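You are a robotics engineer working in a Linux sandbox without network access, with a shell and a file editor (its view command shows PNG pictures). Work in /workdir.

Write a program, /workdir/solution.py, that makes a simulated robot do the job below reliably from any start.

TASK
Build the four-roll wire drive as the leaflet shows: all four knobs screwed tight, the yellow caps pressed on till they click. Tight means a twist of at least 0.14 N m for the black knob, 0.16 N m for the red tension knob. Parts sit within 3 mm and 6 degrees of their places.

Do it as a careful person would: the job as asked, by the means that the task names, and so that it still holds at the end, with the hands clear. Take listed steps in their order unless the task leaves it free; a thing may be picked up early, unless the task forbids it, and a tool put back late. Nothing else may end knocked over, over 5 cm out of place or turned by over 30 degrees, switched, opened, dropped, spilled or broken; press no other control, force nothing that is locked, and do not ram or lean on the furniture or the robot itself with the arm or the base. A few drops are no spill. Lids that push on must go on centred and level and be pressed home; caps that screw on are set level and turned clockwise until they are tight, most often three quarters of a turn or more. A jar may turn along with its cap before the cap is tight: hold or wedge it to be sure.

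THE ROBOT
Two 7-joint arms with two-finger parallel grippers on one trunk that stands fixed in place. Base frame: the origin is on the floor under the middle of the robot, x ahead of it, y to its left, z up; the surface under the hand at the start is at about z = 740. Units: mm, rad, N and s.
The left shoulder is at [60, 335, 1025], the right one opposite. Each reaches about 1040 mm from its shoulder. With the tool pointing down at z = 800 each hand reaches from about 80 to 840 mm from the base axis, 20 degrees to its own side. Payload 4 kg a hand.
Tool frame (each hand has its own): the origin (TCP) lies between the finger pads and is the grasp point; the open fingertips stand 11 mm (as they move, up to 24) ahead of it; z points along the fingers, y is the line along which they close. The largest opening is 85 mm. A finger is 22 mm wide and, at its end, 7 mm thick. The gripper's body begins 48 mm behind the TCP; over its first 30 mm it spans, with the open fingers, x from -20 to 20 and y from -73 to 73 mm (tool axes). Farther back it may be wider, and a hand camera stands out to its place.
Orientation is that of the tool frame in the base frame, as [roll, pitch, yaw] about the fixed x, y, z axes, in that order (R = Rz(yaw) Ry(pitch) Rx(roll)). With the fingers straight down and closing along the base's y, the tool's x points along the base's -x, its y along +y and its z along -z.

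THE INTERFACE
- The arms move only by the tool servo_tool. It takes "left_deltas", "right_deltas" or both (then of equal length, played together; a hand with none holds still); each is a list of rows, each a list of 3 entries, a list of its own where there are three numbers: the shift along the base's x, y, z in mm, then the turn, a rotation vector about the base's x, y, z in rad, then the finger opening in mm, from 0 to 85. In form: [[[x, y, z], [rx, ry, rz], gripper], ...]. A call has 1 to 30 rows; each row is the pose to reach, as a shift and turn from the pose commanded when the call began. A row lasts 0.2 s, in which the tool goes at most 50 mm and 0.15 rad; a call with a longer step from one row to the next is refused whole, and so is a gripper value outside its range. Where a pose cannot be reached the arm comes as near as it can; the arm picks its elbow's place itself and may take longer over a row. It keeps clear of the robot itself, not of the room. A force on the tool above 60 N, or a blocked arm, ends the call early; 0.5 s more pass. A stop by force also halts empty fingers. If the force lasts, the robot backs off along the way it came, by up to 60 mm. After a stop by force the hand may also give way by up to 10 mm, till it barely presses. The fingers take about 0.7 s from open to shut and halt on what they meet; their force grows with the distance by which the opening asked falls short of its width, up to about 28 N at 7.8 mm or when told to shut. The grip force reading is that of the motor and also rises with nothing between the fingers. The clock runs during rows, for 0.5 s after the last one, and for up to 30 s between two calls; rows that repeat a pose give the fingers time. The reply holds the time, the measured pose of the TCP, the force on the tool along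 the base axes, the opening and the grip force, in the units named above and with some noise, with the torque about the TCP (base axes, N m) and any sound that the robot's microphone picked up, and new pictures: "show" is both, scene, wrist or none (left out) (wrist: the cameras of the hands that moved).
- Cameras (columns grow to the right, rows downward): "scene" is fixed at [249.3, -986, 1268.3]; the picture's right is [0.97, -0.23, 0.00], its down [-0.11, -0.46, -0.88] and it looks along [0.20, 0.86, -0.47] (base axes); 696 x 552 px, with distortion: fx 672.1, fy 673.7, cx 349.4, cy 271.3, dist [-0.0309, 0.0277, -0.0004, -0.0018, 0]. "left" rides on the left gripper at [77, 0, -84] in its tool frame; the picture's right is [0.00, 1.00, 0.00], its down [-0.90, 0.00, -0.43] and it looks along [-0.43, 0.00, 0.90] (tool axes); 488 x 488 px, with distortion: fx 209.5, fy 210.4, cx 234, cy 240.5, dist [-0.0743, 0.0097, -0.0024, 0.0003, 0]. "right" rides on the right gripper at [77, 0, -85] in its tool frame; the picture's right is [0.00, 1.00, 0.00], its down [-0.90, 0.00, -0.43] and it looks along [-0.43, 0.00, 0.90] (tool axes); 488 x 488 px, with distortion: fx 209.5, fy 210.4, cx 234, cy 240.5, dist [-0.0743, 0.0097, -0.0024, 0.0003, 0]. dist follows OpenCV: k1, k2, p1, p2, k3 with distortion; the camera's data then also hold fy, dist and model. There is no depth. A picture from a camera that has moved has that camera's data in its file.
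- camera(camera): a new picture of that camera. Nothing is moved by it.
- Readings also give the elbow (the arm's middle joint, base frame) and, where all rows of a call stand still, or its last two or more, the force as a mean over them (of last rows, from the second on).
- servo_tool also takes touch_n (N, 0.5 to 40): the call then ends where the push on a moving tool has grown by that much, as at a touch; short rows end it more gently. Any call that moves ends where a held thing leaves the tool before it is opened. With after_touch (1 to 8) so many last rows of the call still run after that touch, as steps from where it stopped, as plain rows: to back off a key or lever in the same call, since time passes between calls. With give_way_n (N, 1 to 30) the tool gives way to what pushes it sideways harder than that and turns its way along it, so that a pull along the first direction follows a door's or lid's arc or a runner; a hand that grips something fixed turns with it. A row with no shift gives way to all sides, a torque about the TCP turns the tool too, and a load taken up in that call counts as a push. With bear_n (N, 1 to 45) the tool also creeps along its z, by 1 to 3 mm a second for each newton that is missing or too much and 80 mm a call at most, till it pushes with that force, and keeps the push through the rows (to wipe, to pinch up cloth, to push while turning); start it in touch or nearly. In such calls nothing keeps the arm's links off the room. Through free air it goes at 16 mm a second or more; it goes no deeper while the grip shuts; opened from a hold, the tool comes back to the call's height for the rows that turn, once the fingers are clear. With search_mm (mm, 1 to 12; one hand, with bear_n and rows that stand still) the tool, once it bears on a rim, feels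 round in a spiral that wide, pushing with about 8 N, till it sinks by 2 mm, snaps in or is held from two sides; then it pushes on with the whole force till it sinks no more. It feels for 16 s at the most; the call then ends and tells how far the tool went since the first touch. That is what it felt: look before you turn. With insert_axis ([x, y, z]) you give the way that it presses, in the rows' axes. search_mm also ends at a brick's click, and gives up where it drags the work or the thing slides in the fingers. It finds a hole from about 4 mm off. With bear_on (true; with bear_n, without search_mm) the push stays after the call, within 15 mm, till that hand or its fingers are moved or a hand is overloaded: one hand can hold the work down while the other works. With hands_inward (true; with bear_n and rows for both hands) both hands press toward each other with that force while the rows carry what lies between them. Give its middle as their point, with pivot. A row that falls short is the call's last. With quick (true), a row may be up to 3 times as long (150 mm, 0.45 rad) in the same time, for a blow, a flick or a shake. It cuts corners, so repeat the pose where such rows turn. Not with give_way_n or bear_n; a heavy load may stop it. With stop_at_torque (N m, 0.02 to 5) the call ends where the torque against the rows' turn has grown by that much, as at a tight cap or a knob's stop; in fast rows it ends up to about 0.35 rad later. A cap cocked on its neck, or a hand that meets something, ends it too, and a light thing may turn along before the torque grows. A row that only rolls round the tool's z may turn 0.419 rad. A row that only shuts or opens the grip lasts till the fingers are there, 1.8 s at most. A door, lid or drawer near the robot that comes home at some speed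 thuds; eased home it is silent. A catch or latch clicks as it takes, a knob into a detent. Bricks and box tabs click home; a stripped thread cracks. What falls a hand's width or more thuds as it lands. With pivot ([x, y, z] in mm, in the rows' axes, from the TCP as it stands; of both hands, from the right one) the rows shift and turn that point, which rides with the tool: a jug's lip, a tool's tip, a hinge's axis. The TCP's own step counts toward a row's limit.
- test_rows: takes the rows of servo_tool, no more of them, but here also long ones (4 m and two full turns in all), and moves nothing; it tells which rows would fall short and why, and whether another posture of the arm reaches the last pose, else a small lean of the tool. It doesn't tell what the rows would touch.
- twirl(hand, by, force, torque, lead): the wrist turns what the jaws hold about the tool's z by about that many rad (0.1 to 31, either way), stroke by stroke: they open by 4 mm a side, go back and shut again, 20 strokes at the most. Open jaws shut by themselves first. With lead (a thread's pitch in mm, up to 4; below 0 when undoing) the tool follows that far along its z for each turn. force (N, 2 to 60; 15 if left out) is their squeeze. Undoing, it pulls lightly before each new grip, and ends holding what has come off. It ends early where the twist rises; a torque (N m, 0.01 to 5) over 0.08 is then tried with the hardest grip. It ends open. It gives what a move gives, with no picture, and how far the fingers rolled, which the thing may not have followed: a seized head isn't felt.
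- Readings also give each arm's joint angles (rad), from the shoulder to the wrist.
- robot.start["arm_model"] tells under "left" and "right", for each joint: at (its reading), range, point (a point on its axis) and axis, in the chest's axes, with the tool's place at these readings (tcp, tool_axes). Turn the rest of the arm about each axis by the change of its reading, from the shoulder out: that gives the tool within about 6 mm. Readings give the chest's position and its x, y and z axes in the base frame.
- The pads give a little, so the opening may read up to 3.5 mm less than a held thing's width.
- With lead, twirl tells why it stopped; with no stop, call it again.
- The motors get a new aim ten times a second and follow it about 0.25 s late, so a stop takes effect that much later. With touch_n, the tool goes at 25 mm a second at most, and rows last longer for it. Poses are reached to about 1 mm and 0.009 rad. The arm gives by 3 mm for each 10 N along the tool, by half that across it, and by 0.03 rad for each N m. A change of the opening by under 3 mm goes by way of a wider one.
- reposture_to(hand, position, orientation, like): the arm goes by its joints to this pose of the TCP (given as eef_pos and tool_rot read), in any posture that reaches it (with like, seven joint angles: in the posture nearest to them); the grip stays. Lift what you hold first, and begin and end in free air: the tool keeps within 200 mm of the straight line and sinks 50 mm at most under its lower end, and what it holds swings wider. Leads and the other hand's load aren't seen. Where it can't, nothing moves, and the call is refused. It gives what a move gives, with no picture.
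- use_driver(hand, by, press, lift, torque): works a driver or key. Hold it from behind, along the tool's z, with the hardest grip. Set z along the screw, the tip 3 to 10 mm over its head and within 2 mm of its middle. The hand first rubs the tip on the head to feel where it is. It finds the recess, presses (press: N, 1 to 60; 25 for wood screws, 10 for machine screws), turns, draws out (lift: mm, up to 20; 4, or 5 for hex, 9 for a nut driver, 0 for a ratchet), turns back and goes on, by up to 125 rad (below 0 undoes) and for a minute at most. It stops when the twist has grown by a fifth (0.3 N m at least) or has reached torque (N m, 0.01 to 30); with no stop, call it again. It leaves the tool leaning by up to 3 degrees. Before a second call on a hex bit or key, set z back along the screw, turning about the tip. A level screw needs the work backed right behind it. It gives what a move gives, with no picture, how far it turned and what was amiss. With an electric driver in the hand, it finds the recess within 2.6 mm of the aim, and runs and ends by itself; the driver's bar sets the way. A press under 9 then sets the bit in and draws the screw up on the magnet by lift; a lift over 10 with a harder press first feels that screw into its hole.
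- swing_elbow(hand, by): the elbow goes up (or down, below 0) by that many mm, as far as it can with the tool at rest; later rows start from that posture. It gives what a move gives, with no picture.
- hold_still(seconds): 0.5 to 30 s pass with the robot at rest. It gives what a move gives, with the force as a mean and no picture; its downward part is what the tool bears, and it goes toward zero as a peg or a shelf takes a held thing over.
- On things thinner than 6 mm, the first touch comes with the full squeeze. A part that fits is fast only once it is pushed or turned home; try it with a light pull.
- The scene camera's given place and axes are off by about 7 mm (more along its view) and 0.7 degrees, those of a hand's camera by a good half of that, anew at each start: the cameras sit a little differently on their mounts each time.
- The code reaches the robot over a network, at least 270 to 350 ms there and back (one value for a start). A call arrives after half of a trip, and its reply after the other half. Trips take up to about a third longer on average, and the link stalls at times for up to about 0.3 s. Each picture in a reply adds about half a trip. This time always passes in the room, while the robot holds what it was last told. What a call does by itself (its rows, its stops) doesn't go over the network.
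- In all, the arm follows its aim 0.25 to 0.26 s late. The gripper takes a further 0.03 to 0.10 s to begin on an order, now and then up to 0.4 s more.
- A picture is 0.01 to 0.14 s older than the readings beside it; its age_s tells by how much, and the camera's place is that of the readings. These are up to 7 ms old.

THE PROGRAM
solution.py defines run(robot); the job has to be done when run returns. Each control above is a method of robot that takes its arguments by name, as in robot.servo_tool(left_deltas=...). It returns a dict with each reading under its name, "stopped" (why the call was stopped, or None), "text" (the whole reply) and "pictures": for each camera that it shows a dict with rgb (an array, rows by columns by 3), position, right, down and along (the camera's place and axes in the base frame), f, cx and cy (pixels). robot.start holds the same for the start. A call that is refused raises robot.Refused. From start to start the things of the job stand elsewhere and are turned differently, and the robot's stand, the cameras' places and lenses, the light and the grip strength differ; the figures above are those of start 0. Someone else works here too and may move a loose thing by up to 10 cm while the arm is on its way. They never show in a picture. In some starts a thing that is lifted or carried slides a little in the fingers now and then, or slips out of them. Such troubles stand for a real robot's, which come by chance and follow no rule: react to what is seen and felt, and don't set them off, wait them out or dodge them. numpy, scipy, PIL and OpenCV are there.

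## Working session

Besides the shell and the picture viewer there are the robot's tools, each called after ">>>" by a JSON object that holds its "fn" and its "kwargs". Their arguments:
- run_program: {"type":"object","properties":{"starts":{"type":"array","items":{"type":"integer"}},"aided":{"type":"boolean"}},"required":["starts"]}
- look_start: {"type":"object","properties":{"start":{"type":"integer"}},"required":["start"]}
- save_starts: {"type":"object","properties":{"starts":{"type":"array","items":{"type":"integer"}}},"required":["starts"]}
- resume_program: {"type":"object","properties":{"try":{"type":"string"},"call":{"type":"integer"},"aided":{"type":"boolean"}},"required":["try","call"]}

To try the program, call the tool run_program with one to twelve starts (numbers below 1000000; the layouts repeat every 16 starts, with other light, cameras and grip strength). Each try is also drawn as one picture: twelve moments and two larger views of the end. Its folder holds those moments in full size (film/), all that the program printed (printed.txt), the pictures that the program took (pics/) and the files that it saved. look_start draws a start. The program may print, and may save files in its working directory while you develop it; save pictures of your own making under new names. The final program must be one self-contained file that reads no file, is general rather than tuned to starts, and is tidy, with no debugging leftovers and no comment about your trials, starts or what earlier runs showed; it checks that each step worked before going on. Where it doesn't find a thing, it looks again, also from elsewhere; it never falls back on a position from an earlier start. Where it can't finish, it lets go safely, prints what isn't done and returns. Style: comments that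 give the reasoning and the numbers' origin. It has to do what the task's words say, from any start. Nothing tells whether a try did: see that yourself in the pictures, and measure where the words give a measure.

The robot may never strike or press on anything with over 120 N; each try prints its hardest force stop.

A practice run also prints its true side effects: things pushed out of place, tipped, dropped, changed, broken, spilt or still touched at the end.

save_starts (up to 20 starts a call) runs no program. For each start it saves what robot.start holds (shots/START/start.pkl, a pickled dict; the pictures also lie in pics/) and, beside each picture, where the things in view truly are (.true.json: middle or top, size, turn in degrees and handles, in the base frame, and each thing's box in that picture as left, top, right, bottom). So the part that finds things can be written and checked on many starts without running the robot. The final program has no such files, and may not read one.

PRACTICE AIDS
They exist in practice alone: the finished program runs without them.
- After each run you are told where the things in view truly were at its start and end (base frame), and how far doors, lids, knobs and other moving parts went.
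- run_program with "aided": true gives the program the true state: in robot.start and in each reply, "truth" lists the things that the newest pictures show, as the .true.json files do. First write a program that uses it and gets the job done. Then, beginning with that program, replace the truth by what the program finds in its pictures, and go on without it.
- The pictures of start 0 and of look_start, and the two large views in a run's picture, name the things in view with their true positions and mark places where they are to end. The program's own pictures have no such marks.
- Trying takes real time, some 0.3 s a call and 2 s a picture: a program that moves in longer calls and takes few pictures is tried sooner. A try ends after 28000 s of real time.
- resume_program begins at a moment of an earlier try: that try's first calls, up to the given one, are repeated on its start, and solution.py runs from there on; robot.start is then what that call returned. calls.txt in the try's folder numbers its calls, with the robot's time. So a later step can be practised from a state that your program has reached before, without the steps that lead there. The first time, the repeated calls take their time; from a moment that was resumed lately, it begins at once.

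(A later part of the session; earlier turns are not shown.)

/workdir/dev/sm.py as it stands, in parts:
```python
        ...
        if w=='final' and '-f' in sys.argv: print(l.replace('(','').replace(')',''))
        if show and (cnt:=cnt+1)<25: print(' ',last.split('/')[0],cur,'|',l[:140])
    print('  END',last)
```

>>> {"fn": "run_program", "kwargs": {"starts": [2100,2101,2102,2103,2104,2105,2106,2107], "aided": true}}

```text
start 2100: the program ran to its end; ended at 1166 s after 301 calls; force stops 0; side effects: none; picture: runs/023_start2100/film.png
truly, at the start (base frame, mm): brass pinion middle [386.0, -193.0, 755.0], turned -152.0 degrees; white wire guide middle [372.0, -108.0, 758.0], turned 46.0 degrees; white gear middle [582.0, 343.0, 756.0], turned 66.0 degrees; grooved drive roll middle [702.0, 157.0, 756.0], turned -145.0 degrees; pressure arm middle [511.0, 302.0, 767.0], turned 73.0 degrees; black pressure roll middle [379.0, 312.0, 752.0], turned -129.0 degrees; brass wire guide middle [472.0, -109.0, 768.0], turned 82.0 degrees; white gear middle [697.0, -55.0, 756.0], turned 151.0 degrees; grooved drive roll middle [446.0, -34.0, 756.0], turned -154.0 degrees; pressure arm middle [649.0, -255.0, 767.0], turned -90.0 degrees; black pressure roll middle [667.0, -361.0, 752.0], turned -37.0 degrees; brass wire guide middle [415.0, 26.0, 768.0], turned -179.0 degrees; black knob middle [771.0, 299.0, 752.0], turned -132.0 degrees; yellow axle cap middle [700.0, 379.0, 758.0], turned -107.0 degrees; red tension knob middle [658.0, 467.0, 763.0], turned -38.0 degrees; black knob middle [747.0, -165.0, 753.0], turned -86.0 degrees
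truly, at the end (base frame, mm): brass pinion middle [538.0, 27.0, 806.0], turned 67.0 degrees; white wire guide middle [595.0, 40.0, 818.0], turned 90.0 degrees; white gear middle [574.0, 85.0, 806.0], turned 20.0 degrees; grooved drive roll middle [575.0, 84.0, 818.0], turned -113.0 degrees; pressure arm middle [615.0, 98.0, 817.0], turned 90.0 degrees; black pressure roll middle [615.0, 84.0, 818.0], turned -108.0 degrees; brass wire guide middle [595.0, -43.0, 818.0], turned -90.0 degrees; white gear middle [575.0, -6.0, 806.0], turned -108.0 degrees; grooved drive roll middle [575.0, -5.0, 818.0], turned -136.0 degrees; pressure arm middle [615.0, -19.0, 817.0], turned -90.0 degrees; black pressure roll middle [615.0, -5.0, 818.0], turned -97.0 degrees; brass wire guide middle [595.0, 121.0, 818.0], turned -90.0 degrees; black knob middle [574.0, 85.0, 842.0], turned 150.0 degrees; yellow axle cap middle [615.0, 84.0, 832.0], turned -62.0 degrees; red tension knob middle [615.0, 144.0, 840.0], turned 139.0 degrees; black knob middle [575.0, -5.0, 842.0], turned -131.0 degrees
brass pinion: harness drop
brass pinion: it sits askew in the fingers
brass wire guide: harness drop
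black knob: harness drop
black knob: harness drop
red tension knob: harness drop
Not done: the last look does not show a brass pinion in its place.

start 2101: the program ran to its end; ended at 1549 s after 369 calls; force stops 0; side effects: none; picture: runs/023_start2101/film.png
truly, at the start (base frame, mm): brass pinion middle [553.0, 37.0, 756.0], turned 51.0 degrees; white wire guide middle [263.0, -230.0, 768.0], turned 110.0 degrees; white gear middle [576.0, 261.0, 754.0], turned 132.0 degrees; grooved drive roll middle [246.0, 311.0, 756.0], turned 38.0 degrees; pressure arm middle [525.0, 407.0, 764.0], turned 106.0 degrees; black pressure roll middle [391.0, 396.0, 751.0], turned -94.0 degrees; brass wire guide middle [425.0, 155.0, 768.0], turned -108.0 degrees; white gear middle [324.0, -221.0, 756.0], turned 58.0 degrees; grooved drive roll middle [406.0, -433.0, 746.0], turned 66.0 degrees; pressure arm middle [491.0, -379.0, 767.0], turned 54.0 degrees; black pressure roll middle [324.0, -365.0, 756.0], turned 88.0 degrees; brass wire guide middle [252.0, -68.0, 768.0], turned -117.0 degrees; black knob middle [593.0, -27.0, 753.0], turned -92.0 degrees; yellow axle cap middle [279.0, -9.0, 758.0], turned 17.0 degrees; red tension knob middle [418.0, 338.0, 773.0], turned -167.0 degrees; black knob middle [403.0, -241.0, 762.0], turned -163.0 degrees
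truly, at the end (base frame, mm): brass pinion middle [412.0, -10.0, 806.0], turned 68.0 degrees; white wire guide middle [454.0, -7.0, 819.0], turned 97.0 degrees; white gear middle [425.0, 35.0, 806.0], turned 179.0 degrees; grooved drive roll middle [425.0, 35.0, 818.0], turned -6.0 degrees; pressure arm middle [467.0, 48.0, 817.0], turned 90.0 degrees; black pressure roll middle [467.0, 34.0, 818.0], turned -88.0 degrees; brass wire guide middle [447.0, 66.0, 818.0], turned -104.0 degrees; white gear middle [425.0, -56.0, 806.0], turned 88.0 degrees; grooved drive roll middle [425.0, -55.0, 818.0], turned 80.0 degrees; pressure arm middle [466.0, -69.0, 817.0], turned -90.0 degrees; black pressure roll middle [466.0, -55.0, 818.0], turned -75.0 degrees; brass wire guide middle [445.0, -92.0, 818.0], turned -90.0 degrees; black knob middle [425.0, 35.0, 842.0], turned 81.0 degrees; yellow axle cap middle [466.0, -55.0, 832.0], turned 32.0 degrees; red tension knob middle [466.0, 94.0, 840.0], turned 15.0 degrees; black knob middle [425.0, -55.0, 842.0], turned -5.0 degrees
brass wire guide: harness drop
black pressure roll: harness drop
black pressure roll: it sits askew in the fingers
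black pressure roll: it is no longer where it was seen
black pressure roll: it is not down on its seat
black pressure roll: it is not down on its seat
black pressure roll: it is not down on its seat
black pressure roll: it is not down on its seat
black pressure roll: harness drop
black pressure roll: it sits askew in the fingers
black knob: harness drop
red tension knob: harness drop
Not done: the last look does not show a white wire guide in its place.

start 2102: the program ran to its end; ended at 1701 s after 384 calls; force stops 0; side effects: none; picture: runs/023_start2102/film.png
truly, at the start (base frame, mm): brass pinion middle [247.0, -243.0, 756.0], turned -26.0 degrees; white wire guide middle [221.0, -187.0, 758.0], turned -90.0 degrees; white gear middle [382.0, 188.0, 756.0], turned 68.0 degrees; grooved drive roll middle [526.0, 265.0, 756.0], turned 81.0 degrees; pressure arm middle [579.0, 352.0, 766.0], turned -160.0 degrees; black pressure roll middle [384.0, 261.0, 756.0], turned 29.0 degrees; brass wire guide middle [261.0, -126.0, 768.0], turned 35.0 degrees; white gear middle [455.0, -187.0, 756.0], turned 16.0 degrees; grooved drive roll middle [543.0, -77.0, 756.0], turned 116.0 degrees; pressure arm middle [317.0, -234.0, 767.0], turned 71.0 degrees; black pressure roll middle [449.0, -456.0, 746.0], turned -109.0 degrees; brass wire guide middle [310.0, -13.0, 768.0], turned -120.0 degrees; black knob middle [216.0, 134.0, 752.0], turned -137.0 degrees; yellow axle cap middle [432.0, 309.0, 758.0], turned -88.0 degrees; red tension knob middle [288.0, 144.0, 773.0], turned 106.0 degrees; black knob middle [587.0, -259.0, 752.0], turned -121.0 degrees
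truly, at the end (base frame, mm): brass pinion middle [412.0, -10.0, 806.0], turned 105.0 degrees; white gear middle [425.0, 35.0, 806.0], turned 52.0 degrees; grooved drive roll middle [425.0, 35.0, 818.0], turned 51.0 degrees; black pressure roll middle [465.0, 35.0, 818.0], turned 16.0 degrees; white gear middle [425.0, -55.0, 806.0], turned 31.0 degrees; grooved drive roll middle [425.0, -55.0, 818.0], turned 176.0 degrees; pressure arm middle [466.0, -69.0, 817.0], turned -90.0 degrees; black pressure roll middle [466.0, -54.0, 818.0], turned -155.0 degrees; brass wire guide middle [446.0, -92.0, 818.0], turned 90.0 degrees; black knob middle [425.0, 35.0, 842.0], turned 103.0 degrees; yellow axle cap middle [466.0, 35.0, 832.0], turned -131.0 degrees; red tension knob middle [466.0, 94.0, 840.0], turned -89.0 degrees; black knob middle [425.0, -55.0, 842.0], turned 143.0 degrees; yellow axle cap middle [466.0, -55.0, 832.0], turned -149.0 degrees; red tension knob middle [506.0, -200.0, 773.0], turned -176.0 degrees; drive housing middle [435.0, -10.0, 792.0], turned -90.0 degrees
brass pinion: harness drop
brass pinion: it is no longer where it was seen
brass pinion: it sits askew in the fingers
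brass pinion: it sits askew in the fingers
brass wire guide: harness drop
white wire guide: harness drop
black pressure roll: harness drop
black pressure roll: it sits askew in the fingers
black pressure roll: it is no longer where it was seen
black pressure roll: it sits askew in the fingers
yellow axle cap: it is no longer where it was seen
yellow axle cap: harness drop
red tension knob: harness drop
le "solution.py", line 800, in move
    return self.follow(self.line(self.aim, goal, stride), **options)
           ~~~~~~~~~~~^^^^^^^^^^^^^^^^^^^^^^^^^^^^^^^^^^^^^^^^^^^^^^
  File "solution.py", line 797, in follow
    return play({self: path}, **options)
  File "solution.py", line 872, in play
    reply = hand.robot.servo_tool(**options)
  File "solution.py", line 2037, in call
    if r.get('clock', 0) > globals().get('LIMIT', 1500): raise TimeoutError('dev time limit')
                                                         ^^^^^^^^^^^^^^^^^^^^^^^^^^^^^^^^^^^^
TimeoutError: dev time limit

start 2103: the program ran to its end; ended at 1169 s after 188 calls; force stops 0; side effects: none; picture: runs/023_start2103/film.png
truly, at the start (base frame, mm): brass pinion middle [272.0, -178.0, 756.0], turned -52.0 degrees; white wire guide middle [528.0, 89.0, 768.0], turned 142.0 degrees; white gear middle [310.0, 304.0, 756.0], turned 89.0 degrees; grooved drive roll middle [227.0, 43.0, 752.0], turned -68.0 degrees; pressure arm middle [369.0, 417.0, 767.0], turned -158.0 degrees; black pressure roll middle [223.0, 281.0, 751.0], turned -104.0 degrees; brass wire guide middle [549.0, 379.0, 768.0], turned 109.0 degrees; white gear middle [552.0, -36.0, 756.0], turned -154.0 degrees; grooved drive roll middle [374.0, -313.0, 756.0], turned -178.0 degrees;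 pressure arm middle [380.0, -187.0, 767.0], turned 152.0 degrees; black pressure roll middle [229.0, -107.0, 752.0], turned -166.0 degrees; brass wire guide middle [291.0, 105.0, 768.0], turned 139.0 degrees; black knob middle [335.0, 74.0, 762.0], turned -154.0 degrees; yellow axle cap middle [285.0, 193.0, 758.0], turned 0.0 degrees; red tension knob middle [480.0, 382.0, 773.0], turned -58.0 degrees; black knob middle [338.0, -114.0, 762.0], turned 19.0 degrees
truly, at the end (base frame, mm): brass pinion middle [411.0, 40.0, 806.0], turned -86.0 degrees; white wire guide middle [528.0, 89.0, 768.0], turned 142.0 degrees; white gear middle [425.0, 86.0, 806.0], turned 84.0 degrees; grooved drive roll middle [227.0, 43.0, 752.0], turned -68.0 degrees; pressure arm middle [369.0, 417.0, 767.0], turned -158.0 degrees; black pressure roll middle [223.0, 281.0, 751.0], turned -104.0 degrees; brass wire guide middle [445.0, 122.0, 818.0], turned 90.0 degrees; white gear middle [424.0, -4.0, 806.0], turned 75.0 degrees; grooved drive roll middle [374.0, -313.0, 756.0], turned -178.0 degrees; pressure arm middle [380.0, -187.0, 767.0], turned 152.0 degrees; black pressure roll middle [229.0, -107.0, 752.0], turned -166.0 degrees; brass wire guide middle [369.0, 106.0, 756.0], turned 12.0 degrees; black knob middle [336.0, 72.0, 762.0], turned -151.0 degrees; yellow axle cap middle [285.0, 193.0, 758.0], turned 0.0 degrees; red tension knob middle [480.0, 382.0, 773.0], turned -58.0 degrees; black knob middle [338.0, -114.0, 762.0], turned 19.0 degrees
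white gear: harness drop
white gear: stopped in row 1 (right hand): the held thing left the tool
white gear: harness drop
white gear: the arm fell short
brass wire guide: harness drop
brass wire guide: there is no room for the fingers round it
brass wire guide: there is no room for the fingers round it
brass wire guide: it is no longer where it was seen
brass wire guide: there is no room for the fingers round it
brass wire guide: none is in sight
brass wire guide: there is no room for the fingers round it
brass wire guide: there is no room for the fingers round it
Not done: the brass wire guide could not be fitted; 1 x brass wire guide not fitted; 1 x white wire guide not fitted; 2 x pressure arm not fitted; 2 x grooved drive roll not fitted; 2 x black pressure roll not fitted; 2 x yellow axle cap not fitted; 2 x black knob not fitted; 2 x red tension knob not fitted.

start 2104: the program ran to its end; ended at 1294 s after 321 calls; force stops 0; side effects: wd tension1 is still touched; picture: runs/023_start2104/film.png
truly, at the start (base frame, mm): brass pinion middle [340.0, -363.0, 756.0], turned 174.0 degrees; white wire guide middle [555.0, -309.0, 768.0], turned -80.0 degrees; white gear middle [488.0, 20.0, 756.0], turned -48.0 degrees; grooved drive roll middle [396.0, 74.0, 756.0], turned -54.0 degrees; pressure arm middle [401.0, 205.0, 767.0], turned -74.0 degrees; black pressure roll middle [552.0, 143.0, 756.0], turned -155.0 degrees; brass wire guide middle [523.0, -67.0, 768.0], turned -56.0 degrees; white gear middle [543.0, -201.0, 756.0], turned 36.0 degrees; grooved drive roll middle [230.0, -245.0, 753.0], turned 118.0 degrees; pressure arm middle [405.0, -435.0, 767.0], turned -96.0 degrees; black pressure roll middle [590.0, -518.0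, 746.0], turned 97.0 degrees; brass wire guide middle [291.0, -379.0, 768.0], turned 179.0 degrees; black knob middle [306.0, 176.0, 762.0], turned -176.0 degrees; yellow axle cap middle [241.0, -48.0, 758.0], turned 81.0 degrees; red tension knob middle [273.0, -179.0, 773.0], turned 8.0 degrees; black knob middle [284.0, -514.0, 762.0], turned -161.0 degrees
truly, at the end (base frame, mm): brass pinion middle [411.0, -160.0, 806.0], turned -157.0 degrees; white gear middle [425.0, -115.0, 806.0], turned -78.0 degrees; grooved drive roll middle [424.0, -205.0, 818.0], turned -69.0 degrees; pressure arm middle [465.0, -101.0, 817.0], turned 90.0 degrees; black pressure roll middle [465.0, -115.0, 818.0], turned -127.0 degrees; white gear middle [424.0, -205.0, 806.0], turned 97.0 degrees; grooved drive roll middle [424.0, -115.0, 818.0], turned 43.0 degrees; pressure arm middle [466.0, -218.0, 817.0], turned -90.0 degrees; black pressure roll middle [466.0, -204.0, 818.0], turned 99.0 degrees; brass wire guide middle [445.0, -241.0, 818.0], turned -90.0 degrees; black knob middle [424.0, -115.0, 842.0], turned -175.0 degrees; yellow axle cap middle [465.0, -115.0, 832.0], turned 51.0 degrees; red tension knob middle [465.0, -56.0, 840.0], turned 33.0 degrees; black knob middle [425.0, -205.0, 842.0], turned 142.0 degrees; yellow axle cap middle [466.0, -204.0, 832.0], turned 58.0 degrees; red tension knob middle [516.0, -324.0, 773.0], turned -87.0 degrees
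brass wire guide: stopped in row 8 (left hand): the held thing left the tool
pressure arm: harness drop
pressure arm: the arm fell short
pressure arm: stopped in row 8 (right hand): the held thing left the tool
grooved drive roll: harness drop
black knob: harness drop
black knob: harness drop
red tension knob: harness drop
in advance
    return self.assemble(move, seat)
           ~~~~~~~~~~~~~^^^^^^^^^^^^
  File "solution.py", line 1799, in assemble
    self.set_on(hand, move.target)
    ~~~~~~~~~~~^^^^^^^^^^^^^^^^^^^
  File "solution.py", line 1783, in set_on
    goal = self.carry(hand, target, kind.entry + 10, exact=True)
  File "solution.py", line 1992, in _dropping
    if n > max(self.todo, default=-1) and n > getattr(self, 'last', -1): raise TimeoutError('all recovered')
                                                                         ^^^^^^^^^^^^^^^^^^^^^^^^^^^^^^^^^^^
TimeoutError: all recovered

start 2105: the program ran to its end; ended at 1012 s after 185 calls; force stops 0; side effects: none; picture: runs/023_start2105/film.png
truly, at the start (base frame, mm): brass pinion middle [646.0, 106.0, 756.0], turned 89.0 degrees; white wire guide middle [408.0, 75.0, 768.0], turned -62.0 degrees; white gear middle [597.0, 241.0, 756.0], turned -119.0 degrees; grooved drive roll middle [642.0, 18.0, 756.0], turned 7.0 degrees; pressure arm middle [641.0, 361.0, 767.0], turned 69.0 degrees; black pressure roll middle [559.0, 376.0, 756.0], turned 67.0 degrees; brass wire guide middle [365.0, 162.0, 768.0], turned 37.0 degrees; white gear middle [655.0, -346.0, 756.0], turned 135.0 degrees; grooved drive roll middle [341.0, -261.0, 756.0], turned -51.0 degrees; pressure arm middle [432.0, -363.0, 767.0], turned 7.0 degrees; black pressure roll middle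 [491.0, -246.0, 756.0], turned 167.0 degrees; brass wire guide middle [444.0, 7.0, 768.0], turned 67.0 degrees; black knob middle [505.0, 245.0, 762.0], turned -146.0 degrees; yellow axle cap middle [328.0, 62.0, 748.0], turned -97.0 degrees; red tension knob middle [405.0, 312.0, 773.0], turned -46.0 degrees; black knob middle [525.0, -423.0, 752.0], turned 146.0 degrees
truly, at the end (base frame, mm): pressure arm middle [641.0, 361.0, 767.0], turned 69.0 degrees; black pressure roll middle [559.0, 376.0, 756.0], turned 67.0 degrees; grooved drive roll middle [341.0, -261.0, 756.0], turned -51.0 degrees; pressure arm middle [432.0, -364.0, 767.0], turned 7.0 degrees; black pressure roll middle [491.0, -246.0, 756.0], turned 167.0 degrees; yellow axle cap middle [328.0, 62.0, 748.0], turned -97.0 degrees; red tension knob middle [405.0, 312.0, 773.0], turned -46.0 degrees; black knob middle [525.0, -423.0, 752.0], turned 146.0 degrees; red tension knob middle [351.0, -164.0, 773.0], turned 13.0 degrees; fittings carton right bottom flap middle [415.0, 765.0, 744.0], turned to -0.0 degrees (shut 90.0, open 0.0); fittings carton back bottom flap middle [411.0, 795.0, 751.0], turned to 0.0 degrees (shut 90.0, open 0.0); red tape gun middle [514.0, 564.0, 769.0], turned 10.0 degrees; fittings carton right wall middle [500.0, 765.0, 744.0], turned to 2.0 degrees (shut 90.0, open 0.0); fittings carton back wall middle [500.0, 795.0, 751.0], turned to 178.0 degrees (shut 90.0, open 0.0)
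truly, parts that move: fittings carton right bottom flap turns from 90 (shut) to 0 (open) degrees: -0 at the start, -0 to -0 on the way, -0 at the end; fittings carton back bottom flap turns from 90 (shut) to 0 (open) degrees: 0 at the start, 0 to 0 on the way, 0 at the end; fittings carton right wall turns from 90 (shut) to 0 (open) degrees: 2 at the start, 2 to 2 on the way, 2 at the end; fittings carton back wall turns from 90 (shut) to 0 (open) degrees: 178 at the start, 178 to 178 on the way, 178 at the end
white gear: harness drop
white gear: it is not down on its seat
white gear: it is not down on its seat
white gear: it does not go onto its seat
white gear: it is not down on its seat
white gear: it is not down on its seat
white gear: it does not go onto its seat
white gear: it is not down on its seat
Not done: the white gear could not be fitted; 2 x white gear not fitted; 1 x brass pinion not fitted; 2 x brass wire guide not fitted; 1 x white wire guide not fitted; 2 x pressure arm not fitted; 2 x grooved drive roll not fitted; 2 x black pressure roll not fitted; 2 x yellow axle cap not fitted; 2 x black knob not fitted; 2 x red tension knob not fitted.

start 2106: the program ran to its end; ended at 1248 s after 244 calls; force stops 0; side effects: none; picture: runs/023_start2106/film.png
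truly, at the start (base frame, mm): brass pinion middle [565.0, 79.0, 756.0], turned -18.0 degrees; white wire guide middle [361.0, -227.0, 768.0], turned -171.0 degrees; white gear middle [273.0, 247.0, 756.0], turned 63.0 degrees; grooved drive roll middle [411.0, 206.0, 756.0], turned 20.0 degrees; pressure arm middle [413.0, 456.0, 759.0], turned -171.0 degrees; black pressure roll middle [376.0, 327.0, 756.0], turned -172.0 degrees; brass wire guide middle [457.0, 256.0, 768.0], turned -108.0 degrees; white gear middle [556.0, -168.0, 756.0], turned 93.0 degrees; grooved drive roll middle [548.0, -397.0, 746.0], turned -136.0 degrees; pressure arm middle [264.0, -224.0, 767.0], turned -53.0 degrees; black pressure roll middle [454.0, -276.0, 756.0], turned 6.0 degrees; brass wire guide middle [346.0, 19.0, 768.0], turned -30.0 degrees; black knob middle [261.0, 336.0, 762.0], turned 18.0 degrees; yellow axle cap middle [218.0, -15.0, 748.0], turned 79.0 degrees; red tension knob middle [565.0, 171.0, 773.0], turned 172.0 degrees; black knob middle [566.0, -248.0, 762.0], turned -84.0 degrees
truly, at the end (base frame, mm): brass pinion middle [408.0, 41.0, 806.0], turned -5.0 degrees; white wire guide middle [442.0, 41.0, 818.0], turned -90.0 degrees; white gear middle [423.0, 85.0, 806.0], turned 47.0 degrees; grooved drive roll middle [423.0, 86.0, 818.0], turned 4.0 degrees; pressure arm middle [464.0, 99.0, 817.0], turned 89.0 degrees; black pressure roll middle [376.0, 327.0, 756.0], turned -172.0 degrees; brass wire guide middle [444.0, 122.0, 818.0], turned -91.0 degrees; white gear middle [420.0, -4.0, 806.0], turned -30.0 degrees; grooved drive roll middle [453.0, -17.0, 829.0], turned -93.0 degrees; pressure arm middle [462.0, -19.0, 817.0], turned -91.0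 degrees; black pressure roll middle [454.0, -276.0, 756.0], turned 6.0 degrees; brass wire guide middle [440.0, -42.0, 818.0], turned 89.0 degrees; black knob middle [261.0, 336.0, 762.0], turned 18.0 degrees; yellow axle cap middle [218.0, -15.0, 748.0], turned 79.0 degrees; red tension knob middle [565.0, 171.0, 773.0], turned 172.0 degrees; black knob middle [566.0, -248.0, 762.0], turned -84.0 degrees
white gear: harness drop
brass wire guide: harness drop
brass wire guide: it does not go onto its seat
grooved drive roll: stopped in row 17 (right hand): the held thing left the tool
grooved drive roll: none is in sight
grooved drive roll: none is in sight
grooved drive roll: none is in sight
grooved drive roll: none is in sight
grooved drive roll: none is in sight
grooved drive roll: none is in sight
grooved drive roll: none is in sight
Not done: the grooved drive roll could not be fitted; 1 x grooved drive roll not fitted; 2 x black pressure roll not fitted; 2 x yellow axle cap not fitted; 2 x black knob not fitted; 2 x red tension knob not fitted.

start 2107: the program ran to its end; ended at 816 s after 168 calls; force stops 0; side effects: none; picture: runs/023_start2107/film.png
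truly, at the start (base frame, mm): brass pinion middle [604.0, -181.0, 756.0], turned 130.0 degrees; white wire guide middle [381.0, -312.0, 768.0], turned -99.0 degrees; white gear middle [286.0, 194.0, 755.0], turned 177.0 degrees; grooved drive roll middle [628.0, 186.0, 753.0], turned 29.0 degrees; pressure arm middle [420.0, 97.0, 767.0], turned -84.0 degrees; black pressure roll middle [498.0, 214.0, 756.0], turned -156.0 degrees; brass wire guide middle [571.0, -44.0, 768.0], turned -29.0 degrees; white gear middle [358.0, -541.0, 746.0], turned 88.0 degrees; grooved drive roll middle [329.0, -453.0, 756.0], turned -116.0 degrees; pressure arm middle [566.0, -387.0, 767.0], turned 77.0 degrees; black pressure roll middle [474.0, -329.0, 756.0], turned 113.0 degrees; brass wire guide middle [268.0, 36.0, 758.0], turned 19.0 degrees; black knob middle [511.0, 347.0, 752.0], turned -88.0 degrees; yellow axle cap middle [399.0, -72.0, 758.0], turned 173.0 degrees; red tension knob middle [425.0, 209.0, 773.0], turned -91.0 degrees; black knob middle [658.0, -483.0, 754.0], turned -92.0 degrees
truly, at the end (base frame, mm): white wire guide middle [381.0, -312.0, 768.0], turned -99.0 degrees; grooved drive roll middle [629.0, 187.0, 753.0], turned 28.0 degrees; black pressure roll middle [498.0, 214.0, 756.0], turned -156.0 degrees; white gear middle [358.0, -541.0, 746.0], turned 88.0 degrees; grooved drive roll middle [329.0, -453.0, 756.0], turned -116.0 degrees; pressure arm middle [567.0, -387.0, 767.0], turned 77.0 degrees; black pressure roll middle [474.0, -329.0, 756.0], turned 113.0 degrees; brass wire guide middle [268.0, 36.0, 758.0], turned 19.0 degrees; black knob middle [510.0, 347.0, 752.0], turned -87.0 degrees; yellow axle cap middle [399.0,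 -72.0, 758.0], turned 173.0 degrees; red tension knob middle [425.0, 209.0, 773.0], turned -91.0 degrees; yellow axle cap middle [318.0, 21.0, 758.0], turned -177.0 degrees; red tension knob middle [294.0, -289.0, 773.0], turned 23.0 degrees; fittings carton back bottom flap middle [361.0, 695.0, 751.0], turned to 0.0 degrees (shut 90.0, open 0.0); fittings carton back wall middle [450.0, 695.0, 751.0], turned to 178.0 degrees (shut 90.0, open 0.0); red tape gun middle [464.0, 464.0, 769.0], turned 10.0 degrees
truly, parts that move: fittings carton back bottom flap turns from 90 (shut) to 0 (open) degrees: 0 at the start, 0 to 0 on the way, 0 at the end; fittings carton back wall turns from 90 (shut) to 0 (open) degrees: 178 at the start, 178 to 178 on the way, 178 at the end
white gear: harness drop
white gear: it is not down on its seat
white gear: it is not down on its seat
white gear: it is not down on its seat
white gear: it is not down on its seat
white gear: it is not down on its seat
white gear: it is not down on its seat
Not done: the white gear could not be fitted; 2 x white gear not fitted; 1 x brass pinion not fitted; 2 x brass wire guide not fitted; 1 x white wire guide not fitted; 2 x pressure arm not fitted; 2 x grooved drive roll not fitted; 2 x black pressure roll not fitted; 2 x yellow axle cap not fitted; 2 x black knob not fitted; 2 x red tension knob not fitted.
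```

```bash
cd /workdir/dev; sed -i 's/(cnt:=cnt+1)<25/(cnt:=cnt+1)<60/' sm.py; python3 sm.py 023 | cut -c1-170
```

```text
== 023_start2100
  9 48.1s white gear | DROPS [2, 4, 13, 14, 15, 17]
  30 112.2s brass pinion | DROP lean 0 [([47.0, 142.0, -44.0], 0)]
  30 112.2s brass pinion | SETBACK harness drop
  43 194.9s brass pinion | held [-1.19 0.05 0.04 0.21] [-2.24 -0.05 0.02 0.19] TRUE pinion d=[-0.9 3.1 -0.2] tilt 44 yaw 96.0
  43 194.9s brass pinion | SETBACK it sits askew in the fingers
  57 275.3s brass pinion | held [-0.25 -0.12 -0.03 0.27] [1.13 0.74 -0.41 0.58] SLID TRUE pinion d=[-0.4 1. 1.2] tilt 37 yaw 87.0
  61 288.9s brass pinion | left 7.3
  63 300.8s brass pinion | left 2.8
  65 315.4s brass pinion | left 6.4
  66 318.1s brass pinion | placed rise inf 0.26 0.21
  69 328.2s brass pinion | PRESS -0.4
  86 371.9s brass wire guide | DROP topple 0 [([29.0, 149.0, -43.0], 90), ([10.0, 83.0, 18.0], 0)]
  86 371.9s brass wire guide | SETBACK harness drop
  113 481.6s white wire guide | placed rise 0.1 0.90 0.30 TRUE guide d=[-0.2 0.8 0.3] tilt 0 yaw 90.0
  132 535.1s grooved drive roll | held [0.16 0.04 0.01 0.46] [-1.54 2.8 -0.05 0.59] SLID TRUE roll d=[-0.4 2.1 3. ] tilt 0 yaw -115.0
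  180 679.6s black knob | held [-0.23 -0.15 0.02 0.65] [1.46 -2.3 0.02 0.74] SLID TRUE knob d=[-0.1 -1.6 -0.6] tilt 90 yaw 33.0
  184 694.1s black knob | seen [622.4 232.9 764.1] 1.57 score 0.83 0.50 TRUE knob d=[0.6 2.1 -1.1] tilt 90 yaw 35.0
  188 706.0s black knob | held [0.62 -0.01 -0. 0.55] [0.49 0.07 -0.01 0.54] TRUE knob d=[0.3 0.1 -2.4] tilt 1 yaw 18.0
  201 743.0s black knob | DROP topple 36 [([24.0, 146.0, -36.0], 90)]
  201 743.0s black knob | SETBACK harness drop
  224 848.3s black knob | placed rise 4.8 0.95 0.51 TRUE knob d=[-0.8 0.7 6.3] tilt 0 yaw 150.0
  236 890.2s black knob | held [0.52 0.02 -0. 0.83] [0.21 0.37 -0.02 0.85] TRUE knob d=[-0.8 1.1 -2.4] tilt 3 yaw 31.0
  246 917.2s black knob | DROP topple 37 [([13.0, -149.0, -36.0], 90)]
  246 917.2s black knob | SETBACK harness drop
  268 1016.5s black knob | placed rise 4.5 0.88 0.53 TRUE knob d=[-0.7 0.7 6.3] tilt 0 yaw -131.0
  276 1044.5s red tension knob | placed rise 3.7 0.91 0.36 TRUE knob d=[-0.8 0.8 5.3] tilt 0 yaw 138.0
  282 1064.3s red tension knob | DROP flat 22 []
  282 1064.3s red tension knob | SETBACK harness drop
  289 1092.8s red tension knob | STRAY [512.8 -56.9 772. ] 0.01 557
  297 1139.6s red tension knob | placed rise 3.6 0.94 0.83
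  END 301 1165.8s/2143
== 023_start2101
  9 47.1s white gear | DROPS [4, 7, 10, 11, 14, 17]
  42 135.4s brass wire guide | DROP topple 39 [([10.0, 82.0, 18.0], 0), ([94.0, -10.0, -43.0], 90)]
  42 135.4s brass wire guide | SETBACK harness drop
  109 388.7s black pressure roll | DROP lean 2 [([-2.0, 140.0, -44.0], 0)]
  109 388.7s black pressure roll | SETBACK harness drop
  121 455.2s black pressure roll | SETBACK it sits askew in the fingers
  122 460.2s black pressure roll | held [3.09 0.06 -0.01 0.17] [0.63 1.2 -0.09 0.16] TRUE roll d=[-0.3 -2.3 -2. ] tilt 34 yaw -13.0
  133 516.5s black pressure roll | review 0.01 0.07
  133 516.5s black pressure roll | SETBACK it is no longer where it was seen
  150 607.6s black pressure roll | placed rise 4.3 0.95 0.40 TRUE roll d=[2.1 -1.4 7.1] tilt 6 yaw -101.0
  153 615.0s black pressure roll | PRESS 6.6
  154 616.7s black pressure roll | SETBACK it is not down on its seat
  163 653.6s black pressure roll | STRAY [467.9 34.5 823.4] 0.12 747 TRUE roll d=[0.1 -0.5 -0.4] tilt 7 yaw -97.0
  166 682.1s black pressure roll | PRESS 6.2
  167 683.8s black pressure roll | SETBACK it is not down on its seat
  176 722.5s black pressure roll | STRAY [467.8 34.4 822.6] 0.13 998 TRUE roll d=[0.2 -0.4 0.4] tilt 6 yaw -95.0
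  179 748.8s black pressure roll | PRESS 6.0
  180 750.4s black pressure roll | SETBACK it is not down on its seat
  189 788.2s black pressure roll | STRAY [468. 34.4 822. ] 0.12 911 TRUE roll d=[0. -0.4 -0. ] tilt 7 yaw -92.0
  192 818.5s black pressure roll | PRESS 4.8
  193 820.1s black pressure roll | SETBACK it is not down on its seat
  202 859.4s black pressure roll | STRAY [467.8 34.3 821.2] 0.12 547 TRUE roll d=[0.2 -0.3 -0.2] tilt 7 yaw -90.0
  206 891.0s black pressure roll | PRESS 0.4
  220 942.4s black pressure roll | DROP lean 2 [([31.0, 44.0, 18.0], 0), ([-41.0, 140.0, -44.0], 0)]
  220 942.4s black pressure roll | SETBACK harness drop
  234 1020.1s black pressure roll | held [-2.92 -0.06 -0.01 0.24] [0. -2.22 -0.13 0.25] TRUE roll d=[4.6 -0. -2.1] tilt 50 yaw 100.0
  234 1020.1s black pressure roll | SETBACK it sits askew in the fingers
  235 1024.9s black pressure roll | held [-2.37 -0.05 0.02 0.18] [-1.33 -4.77 -0.1 0.2 ] TRUE roll d=[0. 3.9 -2.7] tilt 50 yaw -171.0
  245 1062.8s black pressure roll | STRAY [394.3 138.3 755.5] 3.09 593 TRUE roll d=[-0.3 -0.3 0.5] tilt 0 yaw -165.0
  292 1240.0s black knob | held [0.64 -0.03 -0. 0.85] [0.78 -0.27 -0.01 0.86] TRUE knob d=[-0.4 -0.8 -3.1] tilt 3 yaw -86.0
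  301 1267.8s black knob | DROP flat 18 [([7.0, -141.0, -38.0], 0), ([-33.0, -231.0, -38.0], 0)]
  301 1267.8s black knob | SETBACK harness drop
  308 1297.1s black knob | STRAY [445.1 -151.8 762.1] 0.58 184 TRUE knob d=[-2.1 0.8 -0.1] tilt 0 yaw -115.0
  313 1335.0s black knob | held [-2.6 -0.02 -0.01 0.44] [-0.64 -0.61 -0.27 0.71] SLID TRUE knob d=[-0.7 1.3 0.3] tilt 19 yaw -123.0
  326 1372.2s black knob | placed rise 5.7 0.92 0.69 TRUE knob d=[-0.1 -0.3 6.1] tilt 0 yaw 81.0
  335 1401.9s black knob | placed rise 5.6 0.84 0.66 TRUE knob d=[-0.1 -0.3 6.1] tilt 0 yaw -5.0
  343 1428.6s red tension knob | placed rise 3.8 0.94 0.78 TRUE knob d=[0.1 -0.4 5.1] tilt 0 yaw 14.0
  350 1450.5s red tension knob | DROP flat 22 [([31.0, 104.0, 40.0], 0)]
  350 1450.5s red tension knob | SETBACK harness drop
  357 1480.1s red tension knob | STRAY [361.4 8.3 772. ] 0.01 366
  365 1524.1s red tension knob | placed rise 4.3 0.96 0.83
  END 369 1549.1s/2977
== 023_start2102
  11 63.5s white gear | DROPS [2, 3, 5, 10, 13, 17]
  29 122.0s brass pinion | DROP lean 2 [([44.0, 140.0, -44.0], 0)]
  29 122.0s brass pinion | SETBACK harness drop
  40 200.0s brass pinion | review 0.37 0.55 TRUE pinion d=[-0.8 -1.1 0.1] tilt 0 yaw 109.0
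  40 200.0s brass pinion | SETBACK it is no longer where it was seen
  53 279.7s brass pinion | held [1.48 0.05 0.02 0.18] [-0.1 -5.52 -0.21 0.27] SLID TRUE pinion d=[0.1 -0.7 -7.8] tilt 36 yaw 109.0
  53 279.7s brass pinion | SETBACK it sits askew in the fingers
  54 283.4s brass pinion | held [1.62 0.05 0.02 0.22] [-0.13 -4.71 -0.19 0.26] TRUE pinion d=[0.1 -2.1 -2. ] tilt 36 yaw 108.0
  70 368.8s brass pinion | SETBACK it sits askew in the fingers
  82 413.8s brass pinion | STRAY [481.1 136.9 755.9] 3.11 473 TRUE pinion d=[-1.1 -0.9 0.1] tilt 0 yaw 106.0
  96 488.0s brass wire guide | DROP topple 37 [([-8.0, 163.0, -43.0], 90)]
  96 488.0s brass wire guide | SETBACK harness drop
  136 648.3s white wire guide | DROP topple 31 [([6.0, -161.0, -38.0], 90)]
  136 648.3s white wire guide | SETBACK harness drop
  194 854.1s black pressure roll | DROP lean 2 [([1.0, 140.0, -44.0], 0)]
  194 854.1s black pressure roll | SETBACK harness drop
  208 931.1s black pressure roll | SETBACK it sits askew in the fingers
  222 1008.5s black pressure roll | review 0.38 0.90 TRUE roll d=[-0.5 -0.6 0.1] tilt 0 yaw 74.0
  222 1008.5s black pressure roll | SETBACK it is no longer where it was seen
  235 1082.3s black pressure roll | held [-2.11 -0.05 0. 0.22] [0.66 -3.73 -0.15 0.27] TRUE roll d=[2.7 -0.4 -1.3] tilt 37 yaw -19.0
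  235 1082.3s black pressure roll | SETBACK it sits askew in the fingers
  236 1087.3s black pressure roll | held [2.16 0.04 0. 0.2 ] [1.1 1.71 0.02 0.22] TRUE roll d=[-0.4 -2.1 -1.2] tilt 37 yaw 71.0
  245 1119.8s black pressure roll | STRAY [436.5 137.5 756.5] 2.61 582 TRUE roll d=[-0.5 -1.5 -0.5] tilt 0 yaw 75.0
  249 1152.5s black pressure roll | PINCH 41.31635080436706 38.6
  268 1206.2s yellow axle cap | review 0.00 0.06
  268 1206.2s yellow axle cap | SETBACK it is no longer where it was seen
  290 1287.8s yellow axle cap | DROP channel 19 []
  290 1287.8s yellow axle cap | SETBACK harness drop
  300 1361.8s yellow axle cap | PINCH 15.753802230433582 16.1
  326 1475.4s black knob | held [0.79 -0.05 -0. 0.62] [1.81 -1.62 0.01 0.76] SLID TRUE knob d=[1. -0.8 -1.4] tilt 0 yaw -27.0
  331 1490.4s black knob | placed rise 4.6 0.91 0.74 TRUE knob d=[0. -1. 6.1] tilt 0 yaw 103.0
  340 1521.1s black knob | placed rise 5.0 0.88 0.62 TRUE knob d=[-0.1 -1. 6.1] tilt 0 yaw 143.0
  348 1548.6s red tension knob | placed rise 3.5 0.93 0.82 TRUE knob d=[0.2 -1.1 5.1] tilt 0 yaw -89.0
  356 1572.7s red tension knob | DROP topple 39 [([31.0, 103.0, 40.0], 0)]
  356 1572.7s red tension knob | SETBACK harness drop
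  383 1698.1s red tension knob | Traceback (most recent call last):
  383 1698.1s red tension knob |  if r.get('clock', 0) > globals().get('LIMIT', 1500): raise TimeoutError('dev time limit')
  383 1698.1s red tension knob | TimeoutError: dev time limit
  END 383 1698.1s/3273
== 023_start2103
  9 47.8s white gear | DROPS [0, 1, 4, 8, 9, 15]
  12 56.5s white gear | DROP onto 0 [([-109.0, 62.0, -31.0], 35)]
  12 56.5s white gear | SETBACK harness drop
  21 94.1s white gear | stock 17 ['black knob']
  25 130.9s white gear | stock 17 ['black knob']
  26 166.5s white gear | seen [324.4 99.8 763. ] 0.29 score 0.93 0.30 TRUE gear d=[1.6 2.2 6. ] tilt 35 yaw 14.0
  29 174.1s white gear | SETBACK stopped in row 1 (right hand): the held thing left the tool
  55 307.9s white gear | DROP lean 0 [([3.0, -146.0, -44.0], 0)]
  55 307.9s white gear | SETBACK harness drop
  68 381.3s white gear | SETBACK the arm fell short
  69 384.4s white gear | held [-1.13 -0. -0. 0.13] [-1.19 -3.76 -0.25 0.24] SLID TRUE gear d=[0.6 -1.4 -2.6] tilt 52 yaw 67.0
  109 541.1s brass wire guide | DROP flat 32 [([10.0, 82.0, 18.0], 0), ([-66.0, 66.0, -44.0], 90)]
  109 541.1s brass wire guide | SETBACK harness drop
  118 579.5s brass wire guide | stock 17 ['brass wire guide']
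  122 617.6s brass wire guide | SETBACK there is no room for the fingers round it
  129 670.8s brass wire guide | stock 17 ['brass wire guide']
  134 740.8s brass wire guide | SETBACK there is no room for the fingers round it
  143 803.5s brass wire guide | review 0.59 0.23
  143 803.5s brass wire guide | SETBACK it is no longer where it was seen
  153 843.0s brass wire guide | SETBACK there is no room for the fingers round it
  159 895.8s brass wire guide | stock 17 ['brass wire guide']
  163 933.7s brass wire guide | stock 17 ['brass wire guide']
  163 933.7s brass wire guide | SETBACK none is in sight
  170 991.7s brass wire guide | stock 17 ['brass wire guide']
  174 1034.4s brass wire guide | SETBACK there is no room for the fingers round it
  181 1089.4s brass wire guide | stock 17 ['brass wire guide']
  186 1163.0s brass wire guide | SETBACK there is no room for the fingers round it
  END 188 1169.1s/2109
== 023_start2104
  12 65.6s white gear | DROPS [4, 7, 8, 14, 15, 16]
  48 167.3s brass wire guide | SETBACK stopped in row 8 (left hand): the held thing left the tool
  81 288.5s pressure arm | held [1.11 0.14 -0.05 0.72] [0.15 3.12 -0. 0.74] TRUE arm d=[-0.5 2.1 -3.8] tilt 0 yaw 90.0
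  90 311.4s pressure arm | DROP lean 0 [([-47.0, -179.0, -9.0], 27)]
  90 311.4s pressure arm | SETBACK harness drop
  98 347.3s pressure arm | STRAY [387.7 -302.3 785.7] 2.68 647
  105 399.4s pressure arm | SETBACK the arm fell short
  115 438.4s pressure arm | STRAY [387.3 -330.6 771.3] 2.67 1509 TRUE arm d=[0.7 -9.4 19.7] tilt 27 yaw -89.0
  116 474.8s pressure arm | seen [387.2 -330.6 771.2] 2.67 score 0.92 0.74 TRUE arm d=[0.8 -9.4 19.8] tilt 27 yaw -89.0
  119 486.4s pressure arm | held [-0.19 0. -0. 0.55] [-0.23 0.3 -0.01 0.56] TRUE arm d=[-19.5 11.2 -0.6] tilt 90 yaw 137.0
  122 494.1s pressure arm | seen [414.4 -381.9 805.6] 1.57 score 0.86 0.66 TRUE arm d=[-19.4 10.9 0.4] tilt 90 yaw -20.0
  136 548.0s pressure arm | SETBACK stopped in row 8 (right hand): the held thing left the tool
  161 661.5s grooved drive roll | DROP onto 0 [([137.0, -336.0, -43.0], 4)]
  161 661.5s grooved drive roll | SETBACK harness drop
  180 741.2s grooved drive roll | held [-0.69 0.07 -0.01 0.48] [-1.75 1.6 -0.06 0.6 ] SLID TRUE roll d=[0. -1.3 2.1] tilt 0 yaw 43.0
  228 889.0s black knob | DROP topple 38 [([12.0, 150.0, -36.0], 90)]
  228 889.0s black knob | SETBACK harness drop
  250 995.6s black knob | placed rise 5.9 0.94 0.60 TRUE knob d=[-0.4 0.2 6.4] tilt 0 yaw -175.0
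  257 1020.4s black knob | DROP topple 40 [([-11.0, 45.0, 42.0], 0), ([-78.0, 175.0, -38.0], 180)]
  257 1020.4s black knob | SETBACK harness drop
  286 1149.4s black knob | placed rise 5.2 0.91 0.71 TRUE knob d=[0.6 0.2 6.4] tilt 0 yaw 143.0
  293 1172.7s red tension knob | DROP topple 31 [([-31.0, 147.0, -39.0], 91)]
  293 1172.7s red tension knob | SETBACK harness drop
  317 1281.5s red tension knob | placed rise 3.9 0.91 0.63 TRUE knob d=[-0.3 0.2 5.4] tilt 0 yaw 33.0
  321 1294.2s red tension knob | Traceback (most recent call last):
  321 1294.2s red tension knob |  if n > max(self.todo, default=-1) and n > getattr(self, 'last', -1): raise TimeoutError('all recovered')
  321 1294.2s red tension knob | TimeoutError: all recovered
  END 321 1294.2s/2266
== 023_start2105
  9 50.2s white gear | DROPS [0, 2, 4, 6, 8, 16]
  12 59.8s white gear | DROP lean 0 [([6.0, 146.0, -44.0], 0)]
  12 59.8s white gear | SETBACK harness drop
  23 130.7s white gear | held [0.01 -0.02 -0.02 0.22] [0.21 0.47 -0.4 0.53] SLID TRUE gear d=[0.7 0.7 -0.2] tilt 32 yaw -153.0
  27 147.0s white gear | left 4.0
  29 165.9s white gear | left 3.2
  31 184.9s white gear | left 2.7
  32 187.5s white gear | placed rise inf 0.79 0.11 TRUE gear d=[-0.1 -11.2 -0.4] tilt 0 yaw -139.0
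  37 202.5s white gear | PRESS 14.4
  38 203.9s white gear | SETBACK it is not down on its seat
  45 232.5s white gear | STRAY [524.1 26.1 806.4] 0.0 2393 TRUE gear d=[0.9 -1.1 -0.4] tilt 0 yaw -139.0
  54 290.6s white gear | left 15.0
  56 298.7s white gear | left 12.9
  59 311.0s white gear | placed rise inf 0.85 0.15 TRUE gear d=[ 0.9 -11.2 -0.4] tilt 0 yaw -136.0
  62 320.7s white gear | PRESS 20.8
  63 322.2s white gear | SETBACK it is not down on its seat
  70 350.6s white gear | STRAY [524.5 25.8 806.5] 0.01 2005 TRUE gear d=[0.5 -0.8 -0.5] tilt 0 yaw -136.0
  78 416.2s white gear | left 32.7
  80 435.2s white gear | left 31.5
  82 454.1s white gear | left 30.7
  82 454.1s white gear | SETBACK it does not go onto its seat
  92 489.1s white gear | STRAY [524. 25.7 806.2] 0.01 2016 TRUE gear d=[0. -0.7 -0.2] tilt 0 yaw -144.0
  102 543.2s white gear | left 18.5
  104 555.6s white gear | left 15.1
  106 574.6s white gear | left 14.9
  107 577.3s white gear | placed rise inf 0.48 0.18 TRUE gear d=[-7.1 11.8 14.6] tilt 43 yaw -163.0
  111 589.8s white gear | PRESS 15.5
  112 591.8s white gear | SETBACK it is not down on its seat
  119 620.1s white gear | STRAY [511. 54.1 810. ] 0.14 1866 TRUE gear d=[-0. -1.1 -1. ] tilt 8 yaw -157.0
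  128 687.1s white gear | left 32.6
  130 706.0s white gear | left 27.8
  132 724.9s white gear | left 26.8
  133 727.6s white gear | placed rise inf 0.46 0.19 TRUE gear d=[-2.1 4.8 17.6] tilt 54 yaw -167.0
  136 737.1s white gear | PRESS 24.3
  137 738.6s white gear | SETBACK it is not down on its seat
  144 767.0s white gear | STRAY [516. 42.4 823.5] 0.93 1842 TRUE gear d=[0. -0.4 -0.5] tilt 54 yaw -170.0
  153 836.5s white gear | left 32.9
  155 855.5s white gear | left 31.4
  157 874.4s white gear | left 31.6
  157 874.4s white gear | SETBACK it does not go onto its seat
  168 915.3s white gear | STRAY [512.8 41.4 823. ] 0.82 2050 TRUE gear d=[0.2 -0.4 -0. ] tilt 48 yaw -149.0
  176 979.9s white gear | left 15.4
  179 993.1s white gear | placed rise inf 0.81 0.14 TRUE gear d=[-0.1 -12.2 -0.4] tilt 0 yaw -180.0
  182 1003.0s white gear | PRESS 20.6
  183 1004.5s white gear | SETBACK it is not down on its seat
  END 185 1011.7s/2292
== 023_start2106
  11 63.6s white gear | DROPS [1, 4, 7, 14, 15, 17]
  21 93.8s white gear | DROP onto 0 [([-46.0, -259.0, -36.0], 20)]
  21 93.8s white gear | SETBACK harness drop
  34 170.0s white gear | held [1.45 0.27 0.02 0.39] [-0.15 2.85 -0.01 0.63] SLID TRUE gear d=[-0.4 -1.1 -2.5] tilt 2 yaw -28.0
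  54 234.1s brass wire guide | placed rise -2.2 0.78 0.61 TRUE guide d=[-0.1 0.8 0.1] tilt 0 yaw -90.0
  60 255.4s brass wire guide | DROP topple 35 [([26.0, -158.0, -43.0], 90)]
  60 255.4s brass wire guide | SETBACK harness drop
  87 378.8s brass wire guide | left 3.6
  89 397.8s brass wire guide | left 3.4
  91 416.8s brass wire guide | left 3.4
  91 416.8s brass wire guide | SETBACK it does not go onto its seat
  93 421.6s brass wire guide | held [-0.09 0.04 -0.03 0.76] [-0.88 1.29 -0.03 0.8 ] TRUE guide d=[0.6 -0.1 -3.7] tilt 1 yaw 120.0
  111 502.4s brass wire guide | placed rise inf 0.48 0.25 TRUE guide d=[-3.9 1.8 0.1] tilt 0 yaw 90.0
  114 511.6s brass wire guide | PRESS -0.3
  124 536.9s white wire guide | placed rise inf 0.80 0.23 TRUE guide d=[-3. 1.8 0.1] tilt 0 yaw -90.0
  127 545.6s white wire guide | PRESS -0.6
  137 576.1s pressure arm | placed rise inf 0.90 0.22 TRUE arm d=[-1.5 2.3 0.1] tilt 0 yaw 89.0
  140 585.6s pressure arm | PRESS 0.0
  145 604.2s pressure arm | held [1.4 0.08 -0.04 0.64] [0.89 3.61 -0.01 0.79] SLID TRUE arm d=[-0.3 1.2 -1.3] tilt 1 yaw -90.0
  150 616.7s pressure arm | placed rise inf 0.83 0.17 TRUE arm d=[-4.3 0.3 0.1] tilt 0 yaw -91.0
  153 626.2s pressure arm | PRESS -0.2
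  165 660.6s grooved drive roll | SETBACK stopped in row 17 (right hand): the held thing left the tool
  172 689.5s grooved drive roll | stock 17 ['grooved drive roll']
  176 723.8s grooved drive roll | stock 17 ['grooved drive roll']
  176 723.8s grooved drive roll | SETBACK none is in sight
  183 774.0s grooved drive roll | stock 17 ['grooved drive roll']
  187 807.3s grooved drive roll | stock 17 ['grooved drive roll']
  187 807.3s grooved drive roll | SETBACK none is in sight
  194 857.0s grooved drive roll | stock 17 ['grooved drive roll']
  198 893.4s grooved drive roll | stock 17 ['grooved drive roll']
  198 893.4s grooved drive roll | SETBACK none is in sight
  205 943.8s grooved drive roll | stock 17 ['grooved drive roll']
  209 976.2s grooved drive roll | stock 17 ['grooved drive roll']
  209 976.2s grooved drive roll | SETBACK none is in sight
  216 1024.9s grooved drive roll | stock 17 ['grooved drive roll']
  220 1057.8s grooved drive roll | stock 17 ['grooved drive roll']
  220 1057.8s grooved drive roll | SETBACK none is in sight
  227 1106.3s grooved drive roll | stock 17 ['grooved drive roll']
  231 1138.5s grooved drive roll | stock 17 ['grooved drive roll']
  231 1138.5s grooved drive roll | SETBACK none is in sight
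  238 1187.0s grooved drive roll | stock 17 ['grooved drive roll']
  242 1221.2s grooved drive roll | stock 17 ['grooved drive roll']
  242 1221.2s grooved drive roll | SETBACK none is in sight
  END 244 1248.3s/2437
== 023_start2107
  11 58.0s white gear | DROPS [0, 2, 3, 6, 11, 15]
  21 86.0s white gear | DROP onto 0 [([61.0, 450.0, -43.0], 30)]
  21 86.0s white gear | SETBACK harness drop
  28 115.3s white gear | STRAY [546.2 339.9 757.8] 0.52 1638 TRUE gear d=[-0.2 0.1 -0.8] tilt 30 yaw -89.0
  28 115.3s white gear | stock 17 ['black knob']
  33 194.4s white gear | seen [543.5 337.7 745.9] 0.0 score 0.95 0.32 TRUE gear d=[2.5 2.3 11.1] tilt 30 yaw -89.0
  37 206.1s white gear | held [-0.92 0.02 0. 0.28] [ 3.54 -10.03 -0.37 0.63] SLID TRUE gear d=[-0.5 0.2 0.4] tilt 25 yaw 3.0
  41 230.0s white gear | left 13.2
  43 249.0s white gear | left 12.8
  45 266.1s white gear | left 11.9
  46 268.3s white gear | placed rise inf 0.82 0.13 TRUE gear d=[-0.1 9.2 0.1] tilt 0 yaw 6.0
  49 278.5s white gear | PRESS 21.7
  50 279.9s white gear | SETBACK it is not down on its seat
  57 308.6s white gear | STRAY [475. -56.6 806. ] 0.01 1841 TRUE gear d=[-0. 0.6 0. ] tilt 0 yaw 6.0
  66 357.0s white gear | left 26.8
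  70 379.5s white gear | left 15.8
  72 398.4s white gear | left 15.9
  73 401.0s white gear | placed rise inf 0.46 0.20 TRUE gear d=[-6.1 -9.8 16.1] tilt 51 yaw 9.0
  76 410.6s white gear | PRESS 23.3
  77 412.1s white gear | SETBACK it is not down on its seat
  84 440.7s white gear | STRAY [467.3 -76.7 821.6] 0.83 2019 TRUE gear d=[-0.3 0.7 0.4] tilt 48 yaw 10.0
  93 495.3s white gear | placed rise inf 0.97 0.24 TRUE gear d=[-0.1 9.2 0.1] tilt 0 yaw 33.0
  98 509.8s white gear | PRESS 14.4
  99 511.7s white gear | SETBACK it is not down on its seat
  106 540.4s white gear | STRAY [475.2 -56.3 805.9] 0.01 1896 TRUE gear d=[-0.2 0.3 0.1] tilt 0 yaw 33.0
  116 595.0s white gear | placed rise inf 0.79 0.22 TRUE gear d=[-0.1 9.2 0.1] tilt 0 yaw 46.0
  119 604.6s white gear | PRESS 21.8
  120 606.1s white gear | SETBACK it is not down on its seat
  127 634.8s white gear | STRAY [475.2 -56.1 805.9] 0.0 1984 TRUE gear d=[-0.2 0.1 0.1] tilt 0 yaw 46.0
  135 682.7s white gear | left 24.3
  138 692.8s white gear | placed rise inf 0.96 0.28 TRUE gear d=[-0.1 9.2 0.1] tilt 0 yaw 76.0
  141 702.6s white gear | PRESS 21.6
  142 704.0s white gear | SETBACK it is not down on its seat
  149 732.8s white gear | STRAY [475.5 -56.7 805.9] 0.01 2094 TRUE gear d=[-0.5 0.7 0.1] tilt 0 yaw 76.0
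  157 784.8s white gear | left 24.2
  160 793.2s white gear | placed rise inf 0.82 0.23 TRUE gear d=[-0.1 9.2 0.1] tilt 0 yaw 76.0
  165 807.7s white gear | PRESS 14.7
  166 809.1s white gear | SETBACK it is not down on its seat
  END 168 816.0s/1761
```

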